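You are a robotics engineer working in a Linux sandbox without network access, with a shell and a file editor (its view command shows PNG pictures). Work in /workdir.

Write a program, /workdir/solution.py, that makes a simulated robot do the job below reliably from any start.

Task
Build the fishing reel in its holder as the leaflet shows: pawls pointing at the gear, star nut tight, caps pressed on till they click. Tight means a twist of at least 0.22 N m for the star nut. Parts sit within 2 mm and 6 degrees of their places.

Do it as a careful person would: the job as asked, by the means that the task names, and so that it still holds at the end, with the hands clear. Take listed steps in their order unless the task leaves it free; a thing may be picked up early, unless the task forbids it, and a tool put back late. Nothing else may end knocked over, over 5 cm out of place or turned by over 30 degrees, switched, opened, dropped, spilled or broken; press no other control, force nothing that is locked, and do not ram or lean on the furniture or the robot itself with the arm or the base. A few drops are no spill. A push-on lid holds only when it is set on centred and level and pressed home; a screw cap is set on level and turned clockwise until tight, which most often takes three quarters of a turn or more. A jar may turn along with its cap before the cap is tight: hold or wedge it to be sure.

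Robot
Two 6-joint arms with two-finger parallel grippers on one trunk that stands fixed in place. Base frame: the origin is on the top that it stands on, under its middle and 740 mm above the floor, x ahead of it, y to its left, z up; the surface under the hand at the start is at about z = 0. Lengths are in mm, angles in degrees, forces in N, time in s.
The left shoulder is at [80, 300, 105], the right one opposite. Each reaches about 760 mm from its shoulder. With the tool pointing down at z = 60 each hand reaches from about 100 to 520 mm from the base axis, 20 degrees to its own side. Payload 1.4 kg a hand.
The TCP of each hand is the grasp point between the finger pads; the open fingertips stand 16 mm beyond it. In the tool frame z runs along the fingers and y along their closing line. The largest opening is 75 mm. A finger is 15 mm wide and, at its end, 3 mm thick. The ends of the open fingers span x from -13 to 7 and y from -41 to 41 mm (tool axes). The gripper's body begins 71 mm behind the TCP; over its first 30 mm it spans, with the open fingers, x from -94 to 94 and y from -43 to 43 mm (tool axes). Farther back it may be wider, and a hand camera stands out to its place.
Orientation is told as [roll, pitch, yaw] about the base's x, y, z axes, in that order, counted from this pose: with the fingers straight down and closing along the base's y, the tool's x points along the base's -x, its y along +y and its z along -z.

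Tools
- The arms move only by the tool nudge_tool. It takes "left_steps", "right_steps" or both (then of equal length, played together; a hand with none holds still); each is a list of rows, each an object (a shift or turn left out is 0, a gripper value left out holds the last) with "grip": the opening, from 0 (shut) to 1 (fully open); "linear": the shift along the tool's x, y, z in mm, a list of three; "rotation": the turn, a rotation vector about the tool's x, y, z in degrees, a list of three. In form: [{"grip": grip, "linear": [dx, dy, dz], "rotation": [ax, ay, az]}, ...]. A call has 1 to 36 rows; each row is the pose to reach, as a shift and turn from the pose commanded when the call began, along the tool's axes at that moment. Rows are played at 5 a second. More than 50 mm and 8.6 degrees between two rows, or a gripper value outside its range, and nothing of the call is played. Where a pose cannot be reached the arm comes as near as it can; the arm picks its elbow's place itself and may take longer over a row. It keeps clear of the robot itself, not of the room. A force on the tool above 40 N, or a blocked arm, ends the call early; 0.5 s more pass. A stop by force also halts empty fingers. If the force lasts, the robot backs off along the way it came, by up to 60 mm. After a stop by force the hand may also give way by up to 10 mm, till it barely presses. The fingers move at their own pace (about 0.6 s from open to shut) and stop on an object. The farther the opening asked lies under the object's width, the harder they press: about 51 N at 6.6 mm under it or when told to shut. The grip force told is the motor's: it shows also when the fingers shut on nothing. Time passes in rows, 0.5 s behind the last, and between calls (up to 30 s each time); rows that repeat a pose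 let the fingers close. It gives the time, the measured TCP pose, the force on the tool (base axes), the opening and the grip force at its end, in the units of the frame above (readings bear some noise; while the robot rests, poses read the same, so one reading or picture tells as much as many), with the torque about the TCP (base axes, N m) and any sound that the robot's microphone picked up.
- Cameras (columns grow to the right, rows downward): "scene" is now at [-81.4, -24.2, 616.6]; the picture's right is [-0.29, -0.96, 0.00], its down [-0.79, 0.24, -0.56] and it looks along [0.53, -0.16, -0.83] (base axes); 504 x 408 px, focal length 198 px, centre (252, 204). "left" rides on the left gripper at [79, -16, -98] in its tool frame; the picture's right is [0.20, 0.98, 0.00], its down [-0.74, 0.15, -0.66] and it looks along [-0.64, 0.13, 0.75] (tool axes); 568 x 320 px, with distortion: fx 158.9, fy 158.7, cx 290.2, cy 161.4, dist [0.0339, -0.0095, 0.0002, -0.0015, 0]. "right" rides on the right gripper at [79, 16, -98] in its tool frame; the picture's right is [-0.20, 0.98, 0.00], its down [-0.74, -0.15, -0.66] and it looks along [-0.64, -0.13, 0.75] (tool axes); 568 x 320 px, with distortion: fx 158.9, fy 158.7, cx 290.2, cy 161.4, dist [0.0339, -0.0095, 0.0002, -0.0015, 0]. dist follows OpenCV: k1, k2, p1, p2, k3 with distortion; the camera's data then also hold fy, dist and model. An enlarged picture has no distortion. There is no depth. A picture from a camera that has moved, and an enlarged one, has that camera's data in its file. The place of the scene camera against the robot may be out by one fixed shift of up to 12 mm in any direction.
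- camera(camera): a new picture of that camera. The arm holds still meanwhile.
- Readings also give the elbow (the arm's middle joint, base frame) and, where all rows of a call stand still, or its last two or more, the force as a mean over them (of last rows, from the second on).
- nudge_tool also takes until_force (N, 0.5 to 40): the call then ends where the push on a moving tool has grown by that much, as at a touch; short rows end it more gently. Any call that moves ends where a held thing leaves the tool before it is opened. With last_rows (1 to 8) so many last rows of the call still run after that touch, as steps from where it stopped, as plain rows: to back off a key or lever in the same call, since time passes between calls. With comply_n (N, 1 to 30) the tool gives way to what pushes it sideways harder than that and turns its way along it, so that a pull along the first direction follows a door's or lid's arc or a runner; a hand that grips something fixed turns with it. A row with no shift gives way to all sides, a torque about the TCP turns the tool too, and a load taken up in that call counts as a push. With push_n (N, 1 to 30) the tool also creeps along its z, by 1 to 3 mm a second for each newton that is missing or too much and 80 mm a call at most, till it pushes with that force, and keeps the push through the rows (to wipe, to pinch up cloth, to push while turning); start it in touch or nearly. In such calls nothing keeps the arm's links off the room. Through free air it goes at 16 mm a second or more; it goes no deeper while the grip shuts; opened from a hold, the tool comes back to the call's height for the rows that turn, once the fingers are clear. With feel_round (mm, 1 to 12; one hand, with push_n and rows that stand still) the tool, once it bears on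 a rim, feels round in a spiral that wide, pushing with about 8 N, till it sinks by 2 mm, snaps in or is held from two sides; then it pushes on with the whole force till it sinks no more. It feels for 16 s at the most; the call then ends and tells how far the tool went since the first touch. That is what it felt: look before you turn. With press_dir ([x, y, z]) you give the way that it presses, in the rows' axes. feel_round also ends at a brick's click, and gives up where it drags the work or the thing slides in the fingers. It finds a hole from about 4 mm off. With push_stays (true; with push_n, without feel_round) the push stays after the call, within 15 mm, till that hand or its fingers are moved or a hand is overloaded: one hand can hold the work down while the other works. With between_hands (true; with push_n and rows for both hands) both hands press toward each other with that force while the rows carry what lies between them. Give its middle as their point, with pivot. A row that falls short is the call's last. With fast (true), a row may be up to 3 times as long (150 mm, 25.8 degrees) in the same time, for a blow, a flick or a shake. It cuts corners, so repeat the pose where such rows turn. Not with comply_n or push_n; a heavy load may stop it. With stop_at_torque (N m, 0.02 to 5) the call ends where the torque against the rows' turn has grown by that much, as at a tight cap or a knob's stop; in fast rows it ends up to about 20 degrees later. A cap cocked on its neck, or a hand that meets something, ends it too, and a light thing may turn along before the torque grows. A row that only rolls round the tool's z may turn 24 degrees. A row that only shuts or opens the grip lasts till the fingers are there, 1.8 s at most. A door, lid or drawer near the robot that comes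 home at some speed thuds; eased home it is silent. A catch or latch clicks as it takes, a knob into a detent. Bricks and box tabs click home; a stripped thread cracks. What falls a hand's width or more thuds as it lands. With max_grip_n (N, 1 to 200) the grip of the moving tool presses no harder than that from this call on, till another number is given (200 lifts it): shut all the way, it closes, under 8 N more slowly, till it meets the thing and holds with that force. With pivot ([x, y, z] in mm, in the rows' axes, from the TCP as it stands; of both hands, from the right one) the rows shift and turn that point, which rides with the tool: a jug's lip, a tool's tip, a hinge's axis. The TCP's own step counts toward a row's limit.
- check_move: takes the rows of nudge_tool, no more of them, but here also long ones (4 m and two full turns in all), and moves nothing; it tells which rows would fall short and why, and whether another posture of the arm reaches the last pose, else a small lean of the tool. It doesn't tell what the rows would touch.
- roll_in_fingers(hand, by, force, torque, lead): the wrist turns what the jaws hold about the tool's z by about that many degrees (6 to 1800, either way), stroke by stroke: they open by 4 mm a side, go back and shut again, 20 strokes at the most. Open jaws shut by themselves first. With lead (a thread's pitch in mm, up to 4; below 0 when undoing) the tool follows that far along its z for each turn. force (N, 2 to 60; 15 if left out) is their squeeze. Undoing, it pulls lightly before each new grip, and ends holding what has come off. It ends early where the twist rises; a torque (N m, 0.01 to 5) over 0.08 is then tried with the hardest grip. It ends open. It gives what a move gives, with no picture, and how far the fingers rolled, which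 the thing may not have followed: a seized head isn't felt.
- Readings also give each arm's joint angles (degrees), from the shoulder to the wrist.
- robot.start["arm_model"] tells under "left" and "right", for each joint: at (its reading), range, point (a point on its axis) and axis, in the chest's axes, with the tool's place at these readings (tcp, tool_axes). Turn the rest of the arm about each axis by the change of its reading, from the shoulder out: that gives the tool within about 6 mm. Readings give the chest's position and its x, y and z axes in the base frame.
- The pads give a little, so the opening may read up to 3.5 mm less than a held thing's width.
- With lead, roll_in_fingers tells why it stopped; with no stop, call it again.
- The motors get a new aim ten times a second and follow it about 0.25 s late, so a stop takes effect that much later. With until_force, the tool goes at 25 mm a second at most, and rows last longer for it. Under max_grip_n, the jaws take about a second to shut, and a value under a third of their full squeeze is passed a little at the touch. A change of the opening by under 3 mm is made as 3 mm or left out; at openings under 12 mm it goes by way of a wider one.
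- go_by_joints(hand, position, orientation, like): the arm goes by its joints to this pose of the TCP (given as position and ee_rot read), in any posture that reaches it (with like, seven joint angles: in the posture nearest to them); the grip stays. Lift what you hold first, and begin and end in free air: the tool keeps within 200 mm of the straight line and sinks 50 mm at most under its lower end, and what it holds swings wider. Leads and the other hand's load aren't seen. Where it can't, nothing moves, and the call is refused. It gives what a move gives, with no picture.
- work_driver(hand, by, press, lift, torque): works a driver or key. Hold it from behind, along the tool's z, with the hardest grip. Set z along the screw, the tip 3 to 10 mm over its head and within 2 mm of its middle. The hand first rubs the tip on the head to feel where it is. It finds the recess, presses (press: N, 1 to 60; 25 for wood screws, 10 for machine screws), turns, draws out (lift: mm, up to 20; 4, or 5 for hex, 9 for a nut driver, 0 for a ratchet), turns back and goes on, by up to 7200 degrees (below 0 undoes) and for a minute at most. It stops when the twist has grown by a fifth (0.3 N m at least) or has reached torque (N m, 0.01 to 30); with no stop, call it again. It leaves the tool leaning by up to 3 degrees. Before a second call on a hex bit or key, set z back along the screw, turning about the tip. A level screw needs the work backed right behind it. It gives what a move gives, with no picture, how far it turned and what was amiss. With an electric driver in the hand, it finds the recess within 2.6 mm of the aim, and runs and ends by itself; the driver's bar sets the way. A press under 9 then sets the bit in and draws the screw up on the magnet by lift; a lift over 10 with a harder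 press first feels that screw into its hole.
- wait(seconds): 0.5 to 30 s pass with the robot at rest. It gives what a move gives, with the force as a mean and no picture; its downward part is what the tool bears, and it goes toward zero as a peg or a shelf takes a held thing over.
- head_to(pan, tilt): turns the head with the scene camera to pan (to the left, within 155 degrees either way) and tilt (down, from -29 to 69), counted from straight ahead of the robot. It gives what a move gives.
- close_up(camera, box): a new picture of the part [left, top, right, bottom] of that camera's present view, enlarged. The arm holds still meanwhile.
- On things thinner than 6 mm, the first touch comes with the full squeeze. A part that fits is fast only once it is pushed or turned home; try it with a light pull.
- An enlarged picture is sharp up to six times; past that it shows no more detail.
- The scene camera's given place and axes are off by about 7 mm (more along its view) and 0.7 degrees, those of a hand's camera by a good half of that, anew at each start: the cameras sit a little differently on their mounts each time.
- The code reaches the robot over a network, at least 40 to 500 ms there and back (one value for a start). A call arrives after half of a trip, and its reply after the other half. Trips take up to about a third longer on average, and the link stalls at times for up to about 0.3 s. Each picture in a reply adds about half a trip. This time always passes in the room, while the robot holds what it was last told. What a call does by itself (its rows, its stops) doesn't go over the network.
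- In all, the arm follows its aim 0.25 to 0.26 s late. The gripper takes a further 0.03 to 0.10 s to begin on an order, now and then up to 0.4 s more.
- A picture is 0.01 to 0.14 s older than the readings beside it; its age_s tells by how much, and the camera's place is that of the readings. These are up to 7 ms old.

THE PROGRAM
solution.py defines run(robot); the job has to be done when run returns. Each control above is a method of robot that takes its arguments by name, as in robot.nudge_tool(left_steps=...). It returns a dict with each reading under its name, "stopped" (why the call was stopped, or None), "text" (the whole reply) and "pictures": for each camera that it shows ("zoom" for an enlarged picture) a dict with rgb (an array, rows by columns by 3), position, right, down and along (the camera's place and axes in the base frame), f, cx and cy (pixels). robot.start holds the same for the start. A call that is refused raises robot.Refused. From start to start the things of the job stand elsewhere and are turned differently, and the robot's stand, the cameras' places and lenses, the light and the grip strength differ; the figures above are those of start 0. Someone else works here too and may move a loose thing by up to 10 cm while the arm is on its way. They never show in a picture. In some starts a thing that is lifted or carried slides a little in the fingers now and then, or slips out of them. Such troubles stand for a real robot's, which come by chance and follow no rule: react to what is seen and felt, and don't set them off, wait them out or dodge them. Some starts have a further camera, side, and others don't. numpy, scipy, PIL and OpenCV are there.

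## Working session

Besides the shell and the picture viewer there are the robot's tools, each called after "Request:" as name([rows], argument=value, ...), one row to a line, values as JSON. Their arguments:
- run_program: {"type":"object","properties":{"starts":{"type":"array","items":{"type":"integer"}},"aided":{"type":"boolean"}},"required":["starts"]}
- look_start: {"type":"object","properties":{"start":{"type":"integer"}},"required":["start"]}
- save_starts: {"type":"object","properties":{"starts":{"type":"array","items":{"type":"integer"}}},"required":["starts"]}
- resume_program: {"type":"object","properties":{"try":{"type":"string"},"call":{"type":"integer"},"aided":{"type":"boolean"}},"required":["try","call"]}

Start 0 reads:
t: 0.0
left_position: [397.4, 295.6, 130.4]
left_ee_rot: [-0.4, 0.0, 0.0]
left_force: [0.4, 0.0, -0.4]
left_ft_torque: [0.03, 0.04, 0.0]
left_finger_gap: 75.0
left_finger_force: 0.1
left_joint angles: [0.5, 24.7, 0.0, 73.2, 82.0, 89.6, 0.5]
left_elbow: [189.9, 299.2, 344.9]
right_position: [395.6, -295.8, 124.2]
right_ee_rot: [0.4, 1.2, -0.1]
right_force: [0.0, 0.1, 0.9]
right_ft_torque: [-0.02, -0.02, 0.0]
right_finger_gap: 75.0
right_finger_force: 0.2
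right_joint angles: [0.5, 25.4, 0.0, 73.8, 82.0, 89.6, 0.5]
right_elbow: [193.0, -299.2, 343.9]
chest position: [-0.1, -0.0, 105.0]
chest axes: [[1.0, 0.0, 0.0], [0.0, 1.0, 0.0], [0.0, 0.0, 1.0]]
head pan, tilt: [-17.1, 56.0]
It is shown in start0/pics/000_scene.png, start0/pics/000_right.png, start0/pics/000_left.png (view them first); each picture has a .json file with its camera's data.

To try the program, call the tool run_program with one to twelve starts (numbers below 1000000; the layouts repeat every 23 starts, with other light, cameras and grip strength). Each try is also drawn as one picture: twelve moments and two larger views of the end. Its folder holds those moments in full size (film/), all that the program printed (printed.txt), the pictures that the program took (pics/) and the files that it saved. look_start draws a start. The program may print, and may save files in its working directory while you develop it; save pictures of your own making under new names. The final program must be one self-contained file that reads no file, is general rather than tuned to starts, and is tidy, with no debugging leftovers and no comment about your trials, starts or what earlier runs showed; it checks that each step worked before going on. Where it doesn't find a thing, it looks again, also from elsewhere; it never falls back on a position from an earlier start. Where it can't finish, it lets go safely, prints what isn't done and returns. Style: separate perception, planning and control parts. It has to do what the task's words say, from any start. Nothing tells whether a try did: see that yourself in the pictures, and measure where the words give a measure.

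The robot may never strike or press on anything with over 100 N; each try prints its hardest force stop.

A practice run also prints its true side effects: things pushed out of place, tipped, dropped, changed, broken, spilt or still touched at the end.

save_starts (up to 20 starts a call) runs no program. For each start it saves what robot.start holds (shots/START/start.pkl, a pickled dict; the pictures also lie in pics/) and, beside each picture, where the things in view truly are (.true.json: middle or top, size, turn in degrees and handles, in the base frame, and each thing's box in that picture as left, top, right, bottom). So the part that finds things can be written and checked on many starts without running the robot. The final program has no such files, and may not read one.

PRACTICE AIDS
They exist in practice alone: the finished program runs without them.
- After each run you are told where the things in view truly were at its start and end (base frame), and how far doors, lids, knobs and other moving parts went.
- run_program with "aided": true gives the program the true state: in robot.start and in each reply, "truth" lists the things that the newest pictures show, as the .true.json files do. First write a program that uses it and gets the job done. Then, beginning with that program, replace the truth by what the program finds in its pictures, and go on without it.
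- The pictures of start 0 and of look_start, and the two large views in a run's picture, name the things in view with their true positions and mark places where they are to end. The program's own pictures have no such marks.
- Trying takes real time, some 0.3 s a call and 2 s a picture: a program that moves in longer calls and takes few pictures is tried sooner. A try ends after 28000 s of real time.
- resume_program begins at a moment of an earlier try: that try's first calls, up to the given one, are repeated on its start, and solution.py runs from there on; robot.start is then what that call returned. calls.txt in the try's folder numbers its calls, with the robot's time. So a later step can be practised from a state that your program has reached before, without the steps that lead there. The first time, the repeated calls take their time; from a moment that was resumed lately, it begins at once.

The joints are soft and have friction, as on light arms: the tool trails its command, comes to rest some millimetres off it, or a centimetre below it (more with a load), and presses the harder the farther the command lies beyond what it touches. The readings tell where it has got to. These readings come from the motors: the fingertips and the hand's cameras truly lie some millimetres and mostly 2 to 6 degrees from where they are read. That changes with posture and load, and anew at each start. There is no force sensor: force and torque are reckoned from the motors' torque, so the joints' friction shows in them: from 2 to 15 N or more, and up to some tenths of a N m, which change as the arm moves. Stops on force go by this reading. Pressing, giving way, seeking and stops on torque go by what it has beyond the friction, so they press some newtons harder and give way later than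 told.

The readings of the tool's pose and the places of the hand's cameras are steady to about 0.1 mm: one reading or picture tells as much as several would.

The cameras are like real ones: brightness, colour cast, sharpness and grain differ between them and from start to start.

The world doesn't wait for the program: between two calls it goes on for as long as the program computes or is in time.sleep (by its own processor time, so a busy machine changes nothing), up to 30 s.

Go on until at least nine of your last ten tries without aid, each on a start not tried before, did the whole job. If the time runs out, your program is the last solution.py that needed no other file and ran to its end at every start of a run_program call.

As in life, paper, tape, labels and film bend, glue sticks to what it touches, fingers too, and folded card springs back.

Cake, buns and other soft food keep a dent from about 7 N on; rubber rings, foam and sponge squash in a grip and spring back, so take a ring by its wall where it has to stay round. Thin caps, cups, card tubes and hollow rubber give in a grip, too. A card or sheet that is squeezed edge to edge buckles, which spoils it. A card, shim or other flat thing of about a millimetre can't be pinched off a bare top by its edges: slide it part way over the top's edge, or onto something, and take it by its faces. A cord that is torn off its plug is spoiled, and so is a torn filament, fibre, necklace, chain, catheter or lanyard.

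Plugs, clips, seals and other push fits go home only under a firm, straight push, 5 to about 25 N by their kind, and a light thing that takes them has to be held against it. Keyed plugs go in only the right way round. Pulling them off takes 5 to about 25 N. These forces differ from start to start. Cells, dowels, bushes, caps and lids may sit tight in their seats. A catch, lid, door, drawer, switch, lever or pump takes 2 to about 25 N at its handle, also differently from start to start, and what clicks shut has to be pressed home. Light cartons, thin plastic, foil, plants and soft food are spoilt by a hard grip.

```bash
cd /workdir; ls -laR . | head -50; cat start0/pics/*.json; nproc; free -g; python3 -c "import cv2, scipy, numpy; print(cv2.__version__, scipy.__version__, numpy.__version__)"
```

```text
.:
total 16
drwxr-xr-x  4 agent agent 4096 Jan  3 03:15 .
drwxr-xr-x 22 root  root  4096 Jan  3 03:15 ..
drwxr-xr-x  2 agent agent 4096 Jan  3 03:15 pics
drwxr-xr-x  3 agent agent 4096 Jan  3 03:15 start0

./pics:
total 8
drwxr-xr-x 2 agent agent 4096 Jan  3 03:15 .
drwxr-xr-x 4 agent agent 4096 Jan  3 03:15 ..

./start0:
total 12
drwxr-xr-x 3 agent agent 4096 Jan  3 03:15 .
drwxr-xr-x 4 agent agent 4096 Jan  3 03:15 ..
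drwxr-xr-x 2 agent agent 4096 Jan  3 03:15 pics

./start0/pics:
total 992
drwxr-xr-x 2 agent agent   4096 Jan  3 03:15 .
drwxr-xr-x 3 agent agent   4096 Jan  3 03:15 ..
-rw-r--r-- 1 agent agent    274 Jan  1  1970 000_left.json
-rw-r--r-- 1 agent agent 287432 Jan  1  1970 000_left.png
-rw-r--r-- 1 agent agent    276 Jan  1  1970 000_right.json
-rw-r--r-- 1 agent agent 306907 Jan  1  1970 000_right.png
-rw-r--r-- 1 agent agent    194 Jan  1  1970 000_scene.json
-rw-r--r-- 1 agent agent 396376 Jan  1  1970 000_scene.png
{"position": [318.8, 279.1, 227.8], "right": [-0.2027, 0.9792, -0.0067], "down": [0.7386, 0.1574, 0.6556], "along": [0.643, 0.1279, -0.7551], "f": 158.9, "cx": 290.2, "cy": 161.4, "fy": 158.7, "dist": [0.0339, -0.0095, 0.0002, -0.0015, 0], "model": "radial", "age_s": 0.029}{"position": [318.6, -279.8, 223.3], "right": [0.2048, 0.9788, 0.0016], "down": [0.7523, -0.1585, 0.6395], "along": [0.6262, -0.1298, -0.7688], "f": 158.9, "cx": 290.2, "cy": 161.4, "fy": 158.7, "dist": [0.0339, -0.0095, 0.0002, -0.0015, 0], "model": "radial", "age_s": 0.032}{"position": [-81.4, -24.2, 616.6], "right": [-0.2935, -0.956, 0.0], "down": [-0.7929, 0.2435, -0.5586], "along": [0.534, -0.1639, -0.8295], "f": 197.7, "cx": 252.0, "cy": 204.0, "age_s": 0.021}2
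               total        used        free      shared  buff/cache   available
Mem:               3           0           3           0           0           3
Swap:              0           0           0
4.12.0 1.16.1 2.3.5
```

View /workdir/start0/pics/000_scene.png

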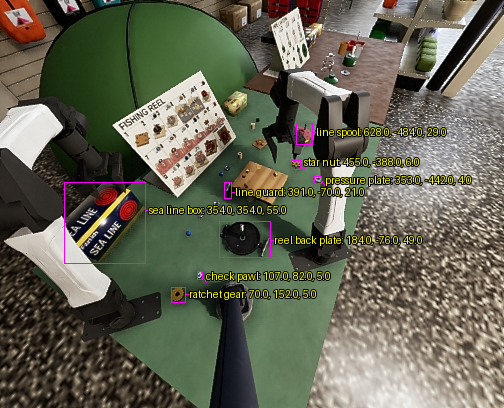

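View /workdir/start0/pics/000_right.png

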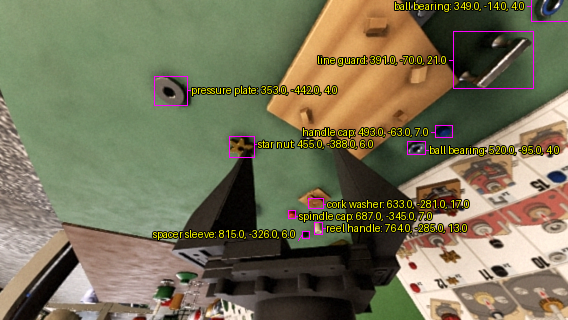

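View /workdir/start0/pics/000_left.png

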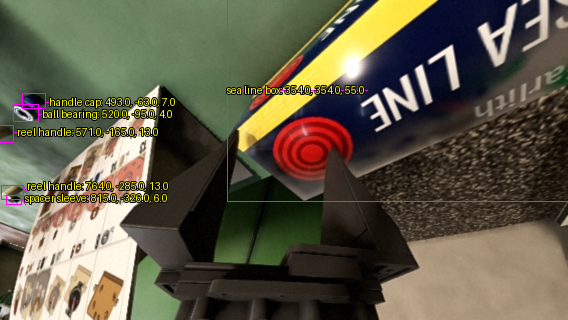

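Request:
save_starts(starts=[0,1,2,3,4,5,6,7,8,9,10,11,12,13,14,15,16,17,18,19])

```text
shots/0: start.pkl, pics/000_scene.true.json, pics/000_right.true.json, pics/000_left.true.json
shots/1: start.pkl, pics/000_scene.true.json, pics/000_right.true.json, pics/000_left.true.json
shots/2: start.pkl, pics/000_scene.true.json, pics/000_right.true.json, pics/000_left.true.json, pics/000_side.true.json
shots/3: start.pkl, pics/000_scene.true.json, pics/000_right.true.json, pics/000_left.true.json, pics/000_side.true.json
shots/4: start.pkl, pics/000_scene.true.json, pics/000_right.true.json, pics/000_left.true.json, pics/000_side.true.json
shots/5: start.pkl, pics/000_scene.true.json, pics/000_right.true.json, pics/000_left.true.json
shots/6: start.pkl, pics/000_scene.true.json, pics/000_right.true.json, pics/000_left.true.json
shots/7: start.pkl, pics/000_scene.true.json, pics/000_right.true.json, pics/000_left.true.json
shots/8: start.pkl, pics/000_scene.true.json, pics/000_right.true.json, pics/000_left.true.json
shots/9: start.pkl, pics/000_scene.true.json, pics/000_right.true.json, pics/000_left.true.json
shots/10: start.pkl, pics/000_scene.true.json, pics/000_right.true.json, pics/000_left.true.json
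shots/11: start.pkl, pics/000_scene.true.json, pics/000_right.true.json, pics/000_left.true.json
shots/12: start.pkl, pics/000_scene.true.json, pics/000_right.true.json, pics/000_left.true.json
shots/13: start.pkl, pics/000_scene.true.json, pics/000_right.true.json, pics/000_left.true.json
shots/14: start.pkl, pics/000_scene.true.json, pics/000_right.true.json, pics/000_left.true.json, pics/000_side.true.json
shots/15: start.pkl, pics/000_scene.true.json, pics/000_right.true.json, pics/000_left.true.json, pics/000_side.true.json
shots/16: start.pkl, pics/000_scene.true.json, pics/000_right.true.json, pics/000_left.true.json, pics/000_side.true.json
shots/17: start.pkl, pics/000_scene.true.json, pics/000_right.true.json, pics/000_left.true.json
shots/18: start.pkl, pics/000_scene.true.json, pics/000_right.true.json, pics/000_left.true.json, pics/000_side.true.json
shots/19: start.pkl, pics/000_scene.true.json, pics/000_right.true.json, pics/000_left.true.json
```

Request:
save_starts(starts=[20,21,22])

```text
shots/20: start.pkl, pics/000_scene.true.json, pics/000_right.true.json, pics/000_left.true.json
shots/21: start.pkl, pics/000_scene.true.json, pics/000_right.true.json, pics/000_left.true.json
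shots/22: start.pkl, pics/000_scene.true.json, pics/000_right.true.json, pics/000_left.true.json
```

Request:
look_start(start=1)

```text
t: 0.0
left_position: [395.8, 295.5, 120.1]
left_ee_rot: [-0.4, 0.6, 0.1]
left_force: [-0.4, -0.3, 1.3]
left_ft_torque: [0.01, 0.02, -0.01]
left_finger_gap: 74.9
left_finger_force: 0.0
left_joint angles: [0.5, 24.8, 0.0, 75.6, 80.3, 89.6, 0.6]
left_elbow: [191.0, 299.0, 344.9]
right_position: [396.3, -295.7, 123.6]
right_ee_rot: [0.3, 1.2, -0.1]
right_force: [0.3, 0.0, -0.4]
right_ft_torque: [-0.01, 0.02, 0.02]
right_finger_gap: 74.9
right_finger_force: 0.1
right_joint angles: [0.5, 25.5, 0.0, 73.8, 81.9, 89.7, 0.6]
right_elbow: [193.9, -299.1, 343.1]
chest position: [0.1, -0.1, 105.0]
chest axes: [[1.0, 0.0, 0.0], [0.0, 1.0, 0.0], [0.0, 0.0, 1.0]]
head pan, tilt: [-28.2, 60.2]
pictures: runs/003_start1/pics/000_scene.png, runs/003_start1/pics/000_right.png, runs/003_start1/pics/000_left.png
```

```bash
cd /workdir; cat shots/0/pics/000_scene.true.json; echo; cat shots/0/pics/000_right.true.json; echo; python3 -c "
import pickle
d=pickle.load(open('shots/0/start.pkl','rb'))
for k,v in d.items():
    if k=='pictures':
        for c,p in v.items(): print(c,{a:(b if a!='rgb' else b.shape) for a,b in p.items()})
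    else: print(k,':',v)
"
```

```text
{"time_s": 0.0, "things": [{"name": "reel back plate", "centre": [184.0, -76.0, 49.0], "size": [120.0, 162.0, 98.0], "yaw": 140.0, "tilt": 0, "foot_top_z": [0.0, 98.0], "box": [219, 221, 270, 257]}, {"name": "check pawl", "centre": [107.0, 82.0, 5.0], "size": [22.0, 15.0, 9.0], "yaw": -32.0, "tilt": 0, "foot_top_z": [0.0, 9.0], "box": [197, 271, 202, 279]}, {"name": "ratchet gear", "centre": [70.0, 152.0, 5.0], "size": [37.0, 37.0, 9.0], "yaw": 41.0, "tilt": 0, "foot_top_z": [0.0, 9.0], "box": [171, 287, 185, 302]}, {"name": "ball bearing", "centre": [520.0, -95.0, 4.0], "size": [24.0, 24.0, 8.0], "yaw": 180.0, "tilt": 0, "foot_top_z": [0.0, 8.0]}, {"name": "line spool", "centre": [628.0, -484.0, 29.0], "size": [108.0, 108.0, 57.0], "yaw": 125.0, "tilt": 0, "foot_top_z": [0.0, 57.0], "box": [296, 123, 312, 144]}, {"name": "ball bearing", "centre": [349.0, -14.0, 4.0], "size": [24.0, 24.0, 8.0], "yaw": -120.0, "tilt": 0, "foot_top_z": [0.0, 8.0]}, {"name": "cork washer", "centre": [633.0, -281.0, 17.0], "size": [34.0, 34.0, 3.0], "yaw": -59.0, "tilt": 0, "foot_top_z": [15.0, 18.0]}, {"name": "pressure plate", "centre": [353.0, -442.0, 4.0], "size": [34.0, 34.0, 8.0], "yaw": 97.0, "tilt": 0, "foot_top_z": [0.0, 8.0], "box": [314, 176, 321, 183]}, {"name": "spacer sleeve", "centre": [815.0, -326.0, 6.0], "size": [20.0, 20.0, 12.0], "yaw": -22.0, "tilt": 0, "foot_top_z": [0.0, 12.0]}, {"name": "reel handle", "centre": [764.0, -285.0, 13.0], "size": [18.0, 18.0, 25.0], "yaw": 85.0, "tilt": 0, "foot_top_z": [0.0, 25.0]}, {"name": "reel handle", "centre": [571.0, -165.0, 13.0], "size": [18.0, 18.0, 25.0], "yaw": -42.0, "tilt": 0, "foot_top_z": [0.0, 25.0]}, {"name": "line guard", "centre": [391.0, -70.0, 21.0], "size": [50.0, 14.0, 41.0],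 "yaw": 149.0, "tilt": 0, "foot_top_z": [0.0, 41.0], "box": [224, 182, 231, 198]}, {"name": "star nut", "centre": [455.0, -388.0, 6.0], "size": [44.0, 38.0, 11.0], "yaw": 153.0, "tilt": 0, "foot_top_z": [0.0, 11.0], "box": [291, 160, 300, 169]}, {"name": "spindle cap", "centre": [687.0, -345.0, 7.0], "size": [19.0, 19.0, 13.0], "yaw": 49.0, "tilt": 0, "foot_top_z": [0.0, 13.0]}, {"name": "handle cap", "centre": [493.0, -63.0, 7.0], "size": [16.0, 16.0, 13.0], "yaw": 124.0, "tilt": 0, "foot_top_z": [0.0, 13.0]}, {"name": "sea line box", "centre": [354.0, 354.0, 55.0], "size": [220.0, 110.0, 110.0], "yaw": -37.0, "tilt": 0, "foot_top_z": [0.0, 110.0], "box": [64, 182, 145, 263]}]}
{"time_s": 0.0, "things": [{"name": "reel back plate", "centre": [184.0, -76.0, 49.0], "size": [120.0, 162.0, 98.0], "yaw": 140.0, "tilt": 0, "foot_top_z": [0.0, 98.0]}, {"name": "check pawl", "centre": [107.0, 82.0, 5.0], "size": [22.0, 15.0, 9.0], "yaw": -32.0, "tilt": 0, "foot_top_z": [0.0, 9.0]}, {"name": "ratchet gear", "centre": [70.0, 152.0, 5.0], "size": [37.0, 37.0, 9.0], "yaw": 41.0, "tilt": 0, "foot_top_z": [0.0, 9.0]}, {"name": "ball bearing", "centre": [520.0, -95.0, 4.0], "size": [24.0, 24.0, 8.0], "yaw": 180.0, "tilt": 0, "foot_top_z": [0.0, 8.0], "box": [407, 141, 425, 154]}, {"name": "line spool", "centre": [628.0, -484.0, 29.0], "size": [108.0, 108.0, 57.0], "yaw": 125.0, "tilt": 0, "foot_top_z": [0.0, 57.0]}, {"name": "ball bearing", "centre": [349.0, -14.0, 4.0], "size": [24.0, 24.0, 8.0], "yaw": -120.0, "tilt": 0, "foot_top_z": [0.0, 8.0], "box": [531, -12, 569, 21]}, {"name": "cork washer", "centre": [633.0, -281.0, 17.0], "size": [34.0, 34.0, 3.0], "yaw": -59.0, "tilt": 0, "foot_top_z": [15.0, 18.0], "box": [308, 198, 323, 208]}, {"name": "pressure plate", "centre": [353.0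, -442.0, 4.0], "size": [34.0, 34.0, 8.0], "yaw": 97.0, "tilt": 0, "foot_top_z": [0.0, 8.0], "box": [154, 76, 187, 105]}, {"name": "spacer sleeve", "centre": [815.0, -326.0, 6.0], "size": [20.0, 20.0, 12.0], "yaw": -22.0, "tilt": 0, "foot_top_z": [0.0, 12.0], "box": [302, 231, 309, 238]}, {"name": "reel handle", "centre": [764.0, -285.0, 13.0], "size": [18.0, 18.0, 25.0], "yaw": 85.0, "tilt": 0, "foot_top_z": [0.0, 25.0], "box": [314, 222, 322, 234]}, {"name": "reel handle", "centre": [571.0, -165.0, 13.0], "size": [18.0, 18.0, 25.0], "yaw": -42.0, "tilt": 0, "foot_top_z": [0.0, 25.0]}, {"name": "line guard", "centre": [391.0, -70.0, 21.0], "size": [50.0, 14.0, 41.0], "yaw": 149.0, "tilt": 0, "foot_top_z": [0.0, 41.0], "box": [453, 31, 533, 88]}, {"name": "star nut", "centre": [455.0, -388.0, 6.0], "size": [44.0, 38.0, 11.0], "yaw": 153.0, "tilt": 0, "foot_top_z": [0.0, 11.0], "box": [229, 136, 254, 157]}, {"name": "spindle cap", "centre": [687.0, -345.0, 7.0], "size": [19.0, 19.0, 13.0], "yaw": 49.0, "tilt": 0, "foot_top_z": [0.0, 13.0], "box": [288, 210, 295, 218]}, {"name": "handle cap", "centre": [493.0, -63.0, 7.0], "size": [16.0, 16.0, 13.0], "yaw": 124.0, "tilt": 0, "foot_top_z": [0.0, 13.0], "box": [435, 125, 452, 137]}, {"name": "sea line box", "centre": [354.0, 354.0, 55.0], "size": [220.0, 110.0, 110.0], "yaw": -37.0, "tilt": 0, "foot_top_z": [0.0, 110.0]}]}
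stopped : None
text : t: 0.0
left_position: [397.4, 295.6, 130.4]
left_ee_rot: [-0.4, 0.0, 0.0]
left_force: [0.4, 0.0, -0.4]
left_ft_torque: [0.03, 0.04, 0.0]
left_finger_gap: 75.0
left_finger_force: 0.1
left_joint angles: [0.5, 24.7, 0.0, 73.2, 82.0, 89.6, 0.5]
left_elbow: [189.9, 299.2, 344.9]
right_position: [395.6, -295.8, 124.2]
right_ee_rot: [0.4, 1.2, -0.1]
right_force: [0.0, 0.1, 0.9]
right_ft_torque: [-0.02, -0.02, 0.0]
right_finger_gap: 75.0
right_finger_force: 0.2
right_joint angles: [0.5, 25.4, 0.0, 73.8, 82.0, 89.6, 0.5]
right_elbow: [193.0, -299.2, 343.9]
chest position: [-0.1, -0.0, 105.0]
chest axes: [[1.0, 0.0, 0.0], [0.0, 1.0, 0.0], [0.0, 0.0, 1.0]]
head pan, tilt: [-17.1, 56.0]
t : 0.0
left_position : [397.4, 295.6, 130.4]
left_ee_rot : [-0.4, 0.0, 0.0]
left_force : [0.4, 0.0, -0.4]
left_ft_torque : [0.03, 0.04, 0.0]
left_finger_gap : 75.0
left_finger_force : 0.1
left_joint angles : [0.5, 24.7, 0.0, 73.2, 82.0, 89.6, 0.5]
left_elbow : [189.9, 299.2, 344.9]
right_position : [395.6, -295.8, 124.2]
right_ee_rot : [0.4, 1.2, -0.1]
right_force : [0.0, 0.1, 0.9]
right_ft_torque : [-0.02, -0.02, 0.0]
right_finger_gap : 75.0
right_finger_force : 0.2
right_joint angles : [0.5, 25.4, 0.0, 73.8, 82.0, 89.6, 0.5]
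right_elbow : [193.0, -299.2, 343.9]
chest position : [-0.1, -0.0, 105.0]
chest axes : [[1.0, 0.0, 0.0], [0.0, 1.0, 0.0], [0.0, 0.0, 1.0]]
head pan, tilt : [-17.1, 56.0]
scene {'position': array([-81.4, -24.2, 616.6]), 'right': array([-0.2935, -0.956 ,  0.    ]), 'down': array([-0.7929,  0.2435, -0.5586]), 'along': array([ 0.534 , -0.1639, -0.8295]), 'f': 197.7, 'cx': 252.0, 'cy': 204.0, 'age_s': 0.021, 'rgb': (408, 504, 3)}
right {'position': array([ 318.6, -279.8,  223.3]), 'right': array([0.2048, 0.9788, 0.0016]), 'down': array([ 0.7523, -0.1585,  0.6395]), 'along': array([ 0.6262, -0.1298, -0.7688]), 'f': 158.9, 'cx': 290.2, 'cy': 161.4, 'fy': 158.7, 'dist': array([ 0.0339, -0.0095,  0.0002, -0.0015,  0.    ]), 'model': 'radial', 'age_s': 0.032, 'rgb': (320, 568, 3)}
left {'position': array([318.8, 279.1, 227.8]), 'right': array([-0.2027,  0.9792, -0.0067]), 'down': array([0.7386, 0.1574, 0.6556]), 'along': array([ 0.643 ,  0.1279, -0.7551]), 'f': 158.9, 'cx': 290.2, 'cy': 161.4, 'fy': 158.7, 'dist': array([ 0.0339, -0.0095,  0.0002, -0.0015,  0.    ]), 'model': 'radial', 'age_s': 0.029, 'rgb': (320, 568, 3)}
arm_model : {'left': {'at': [0.51, 24.67, 0.0, 73.23, 82.04, 89.6, 0.51], 'range': [[-148.0, 173.0], [-88.0, 118.0], [0.0, 0.0], [2.0, 175.0], [-88.0, 88.0], [2.0, 178.0], [-118.0, 118.0]], 'point': [[60.0, 300.0, -40.9], [80.0, 299.8, 0.0], [80.0, 299.8, 0.0], [190.2, 298.8, 239.9], [441.1, 296.6, 265.7], [480.7, 296.2, 191.7], [441.2, 296.3, 156.4]], 'axis': [[0.0, 0.0, -1.0], [0.009, 1.0, 0.0], [0.0, 0.0, 0.0], [0.009, 1.0, 0.0], [0.009, 1.0, 0.0], [1.0, -0.009, 0.0009], [-0.0009, 0.0069, 1.0]], 'slides': [False, False, False, False, False, False, False], 'tcp': [397.3, 295.4, 25.3], 'tool_axes': [[-1.0, 0.0, -0.0009], [0.0, 1.0, -0.0069], [0.0009, -0.0069, -1.0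]]}, 'right': {'at': [0.47, 25.37, 0.0, 73.85, 81.96, 89.63, 0.55], 'range': [[-148.0, 173.0], [-88.0, 118.0], [0.0, 0.0], [2.0, 175.0], [-88.0, 88.0], [2.0, 178.0], [-118.0, 118.0]], 'point': [[60.0, -300.0, -40.9], [80.0, -299.8, 0.0], [80.0, -299.8, 0.0], [193.1, -298.9, 238.6], [444.6, -296.8, 258.5], [482.5, -296.6, 183.7], [442.3, -296.7, 149.3]], 'axis': [[0.0, 0.0, 1.0], [-0.0082, 1.0, 0.0], [0.0, 0.0, 0.0], [-0.0082, 1.0, 0.0], [-0.0082, 1.0, 0.0], [-0.9998, -0.0082, 0.0207], [-0.0208, 0.0063, -0.9998]], 'slides': [False, False, False, False, False, False, False], 'tcp': [395.6, -295.8, 19.2], 'tool_axes': [[-0.9998, 0.0014, 0.0208], [0.0015, 1.0, 0.0063], [-0.0208, 0.0063, -0.9998]]}}
```

View /workdir/runs/003_start1/pics/000_scene.png

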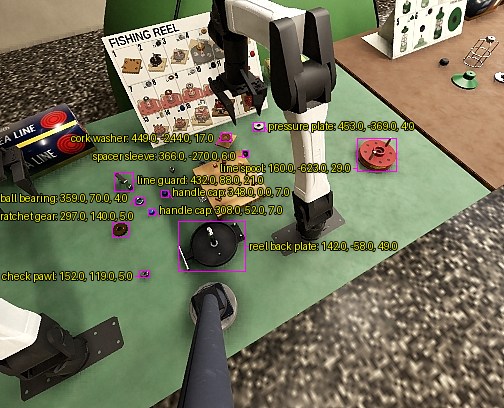

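```bash
cd /workdir; cat > survey.py <<'EOF'
import json,glob,pickle,numpy as np
for s in range(23):
    d=pickle.load(open(f'shots/{s}/start.pkl','rb'))
    things={}
    for f in glob.glob(f'shots/{s}/pics/*.true.json'):
        for t in json.load(open(f))['things']:
            things[(t['name'],tuple(t['centre']))]=t
    print('==',s,d['head pan, tilt'],d['pictures']['scene']['position'],d['pictures']['scene']['f'],d['pictures']['scene']['rgb'].shape,d['pictures']['left']['f'],d['pictures']['left']['rgb'].shape, len(things))
    print('; '.join(f"{k[0]} {int(k[1][0])},{int(k[1][1])},{int(k[1][2])} y{int(t['yaw'])}" for k,t in sorted(things.items())))
EOF
python3 survey.py
```

```text
== 0 [-17.1, 56.0] [-81.4 -24.2 616.6] 197.7 (408, 504, 3) 158.9 (320, 568, 3) 16
ball bearing 349,-14,4 y-120; ball bearing 520,-95,4 y180; check pawl 107,82,5 y-32; cork washer 633,-281,17 y-59; handle cap 493,-63,7 y124; line guard 391,-70,21 y149; line spool 628,-484,29 y125; pressure plate 353,-442,4 y97; ratchet gear 70,152,5 y41; reel back plate 184,-76,49 y140; reel handle 571,-165,13 y-42; reel handle 764,-285,13 y85; sea line box 354,354,55 y-37; spacer sleeve 815,-326,6 y-22; spindle cap 687,-345,7 y49; star nut 455,-388,6 y153
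== 1 [-28.2, 60.2] [-92.7 -36.2 610.8] 248.2 (408, 504, 3) 158.9 (320, 568, 3) 16
ball bearing 359,70,4 y59; ball bearing 393,-137,4 y-74; check pawl 152,119,5 y76; check pawl 417,-47,5 y173; cork washer 449,-244,17 y-52; handle cap 308,52,7 y-42; handle cap 348,0,7 y-53; line guard 432,88,21 y-158; line spool 160,-623,29 y-78; pressure plate 453,-369,4 y41; ratchet gear 297,140,5 y104; reel back plate 142,-58,49 y-1; reel handle 354,-446,13 y14; reel handle 422,-609,13 y94; spacer sleeve 366,-270,6 y124; spindle cap 373,-528,7 y153
== 2 [10.3, 66.5] [-94.2  11.9 602.9] 190.3 (408, 504, 3) 158.9 (320, 568, 3) 16
ball bearing 533,398,4 y-103; ball bearing 695,330,4 y150; check pawl 275,447,5 y-113; cork washer 304,-34,17 y-142; handle cap 549,143,7 y128; handle cap 581,244,7 y-55; line guard 198,462,21 y73; line spool -79,-99,29 y-126; pressure plate 381,80,4 y-33; ratchet gear 582,357,5 y-23; reel back plate 381,310,49 y-69; reel handle 146,5,13 y-44; reel handle 167,204,13 y74; spacer sleeve 399,2,6 y-176; spindle cap 164,-157,7 y95; star nut 143,127,6 y-119Traceback (most recent call last):
  File "/workdir/survey.py", line 8, in <module>
    print('==',s,d['head pan, tilt'],d['pictures']['scene']['position'],d['pictures']['scene']['f'],d['pictures']['scene']['rgb'].shape,d['pictures']['left']['f'],d['pictures']['left']['rgb'].shape, len(things))
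                 ~^^^^^^^^^^^^^^^^^^
KeyError: 'head pan, tilt'
```

```bash
cd /workdir; cat > solution.py <<'EOF'
import numpy as np
def run(robot):
    print(robot.start.keys())
    print([k for k in dir(robot) if not k.startswith('_')])
    r=robot.close_up(camera='scene',box=[100,60,240,200])
    print(r['text'], {k:(v if k!='rgb' else v.shape) for k,v in r['pictures']['zoom'].items()})
    for b in ([105,95,175,165],[150,65,220,135],[135,135,205,205],[175,100,245,170],[215,150,295,215],[210,205,280,270]):
        r=robot.close_up(camera='scene',box=b)
        print(r['text'], {k:(v if k!='rgb' else v.shape) for k,v in r['pictures']['zoom'].items()})
    r=robot.close_up(camera='right',box=[260,0,460,170])
    print(r['text'], {k:(v if k!='rgb' else v.shape) for k,v in r['pictures']['zoom'].items()})
    print(r.keys())
    print(r.get('truth'))
EOF
```

```text
(no output)
```

Request:
run_program(starts=[0], aided=true)

```text
start 0: the program ran to its end; ended at 1 s after 8 calls; force stops 0; side effects: none; picture: runs/004_start0/film.png
truly, at the start (base frame, mm): reel back plate middle [184.0, -76.0, 49.0], turned 140.0 degrees; check pawl middle [107.0, 82.0, 5.0], turned -32.0 degrees; ratchet gear middle [70.0, 152.0, 5.0], turned 41.0 degrees; ball bearing middle [520.0, -95.0, 4.0], turned 180.0 degrees; line spool middle [628.0, -484.0, 29.0], turned 125.0 degrees; ball bearing middle [349.0, -14.0, 4.0], turned -120.0 degrees; cork washer middle [633.0, -281.0, 17.0], turned -59.0 degrees; pressure plate middle [353.0, -442.0, 4.0], turned 97.0 degrees; spacer sleeve middle [815.0, -326.0, 6.0], turned -22.0 degrees; reel handle middle [764.0, -285.0, 13.0], turned 85.0 degrees; reel handle middle [571.0, -165.0, 13.0], turned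 -42.0 degrees; line guard middle [391.0, -70.0, 21.0], turned 149.0 degrees; star nut middle [455.0, -388.0, 6.0], turned 153.0 degrees; spindle cap middle [687.0, -345.0, 7.0], turned 49.0 degrees; handle cap middle [493.0, -63.0, 7.0], turned 124.0 degrees; sea line box middle [354.0, 354.0, 55.0], turned -37.0 degrees
truly, at the end (base frame, mm): reel back plate middle [184.0, -76.0, 49.0], turned 140.0 degrees; check pawl middle [107.0, 82.0, 5.0], turned -32.0 degrees; ratchet gear middle [70.0, 152.0, 5.0], turned 41.0 degrees; ball bearing middle [520.0, -95.0, 4.0], turned 180.0 degrees; line spool middle [628.0, -484.0, 29.0], turned 125.0 degrees; ball bearing middle [349.0, -14.0, 4.0], turned -120.0 degrees; cork washer middle [633.0, -281.0, 17.0], turned -59.0 degrees; pressure plate middle [353.0, -442.0, 4.0], turned 97.0 degrees; spacer sleeve middle [815.0, -326.0, 6.0], turned -22.0 degrees; reel handle middle [764.0, -285.0, 13.0], turned 85.0 degrees; reel handle middle [571.0, -165.0, 13.0], turned -42.0 degrees; line guard middle [391.0, -70.0, 21.0], turned 149.0 degrees; star nut middle [455.0, -388.0, 6.0], turned 153.0 degrees; spindle cap middle [687.0, -345.0, 7.0], turned 49.0 degrees; handle cap middle [493.0, -63.0, 7.0], turned 124.0 degrees; sea line box middle [354.0, 354.0, 55.0], turned -37.0 degrees
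 'right': array([0.2041, 0.9789, 0.0017]), 'down': array([ 0.7524, -0.1581,  0.6395]), 'along': array([ 0.6263, -0.1293, -0.7688]), 'f': 305.0, 'cx': 153.2, 'cy': 302.6, 'age_s': 0.014, 'rgb': (319, 568, 3)}
dict_keys(['stopped', 'text', '1.92 times; it has an f, cx and cy of its own', 'truth', 'pictures'])
[{'name': 'reel back plate', 'centre': [184.0, -76.0, 49.0], 'size': [120.0, 162.0, 98.0], 'yaw': 140.0, 'tilt': 0, 'foot_top_z': [0.0, 98.0]}, {'name': 'check pawl', 'centre': [107.0, 82.0, 5.0], 'size': [22.0, 15.0, 9.0], 'yaw': -32.0, 'tilt': 0, 'foot_top_z': [0.0, 9.0]}, {'name': 'ratchet gear', 'centre': [70.0, 152.0, 5.0], 'size': [37.0, 37.0, 9.0], 'yaw': 41.0, 'tilt': 0, 'foot_top_z': [0.0, 9.0]}, {'name': 'ball bearing', 'centre': [520.0, -95.0, 4.0], 'size': [24.0, 24.0, 8.0], 'yaw': 180.0, 'tilt': 0, 'foot_top_z': [0.0, 8.0]}, {'name': 'line spool', 'centre': [628.0, -484.0, 29.0], 'size': [108.0, 108.0, 57.0], 'yaw': 125.0, 'tilt': 0, 'foot_top_z': [0.0, 57.0]}, {'name': 'ball bearing', 'centre': [349.0, -14.0, 4.0], 'size': [24.0, 24.0, 8.0], 'yaw': -120.0, 'tilt': 0, 'foot_top_z': [0.0, 8.0]}, {'name': 'cork washer', 'centre': [633.0, -281.0, 17.0], 'size': [34.0, 34.0, 3.0], 'yaw': -59.0, 'tilt': 0, 'foot_top_z': [15.0, 18.0]}, {'name': 'pressure plate', 'centre': [353.0, -442.0, 4.0], 'size': [34.0, 34.0, 8.0], 'yaw': 97.0, 'tilt': 0, 'foot_top_z': [0.0, 8.0]}, {'name': 'spacer sleeve', 'centre': [815.0, -326.0, 6.0], 'size': [20.0, 20.0, 12.0], 'yaw': -22.0, 'tilt': 0, 'foot_top_z': [0.0, 12.0]}, {'name': 'reel handle', 'centre': [764.0, -285.0, 13.0], 'size': [18.0, 18.0, 25.0], 'yaw': 85.0, 'tilt': 0, 'foot_top_z': [0.0, 25.0]}, {'name': 'reel handle', 'centre': [571.0, -165.0, 13.0], 'size': [18.0, 18.0, 25.0], 'yaw': -42.0, 'tilt': 0, 'foot_top_z':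 [0.0, 25.0]}, {'name': 'line guard', 'centre': [391.0, -70.0, 21.0], 'size': [50.0, 14.0, 41.0], 'yaw': 149.0, 'tilt': 0, 'foot_top_z': [0.0, 41.0]}, {'name': 'star nut', 'centre': [455.0, -388.0, 6.0], 'size': [44.0, 38.0, 11.0], 'yaw': 153.0, 'tilt': 0, 'foot_top_z': [0.0, 11.0]}, {'name': 'spindle cap', 'centre': [687.0, -345.0, 7.0], 'size': [19.0, 19.0, 13.0], 'yaw': 49.0, 'tilt': 0, 'foot_top_z': [0.0, 13.0]}, {'name': 'handle cap', 'centre': [493.0, -63.0, 7.0], 'size': [16.0, 16.0, 13.0], 'yaw': 124.0, 'tilt': 0, 'foot_top_z': [0.0, 13.0]}, {'name': 'sea line box', 'centre': [354.0, 354.0, 55.0], 'size': [220.0, 110.0, 110.0], 'yaw': -37.0, 'tilt': 0, 'foot_top_z': [0.0, 110.0]}]
```

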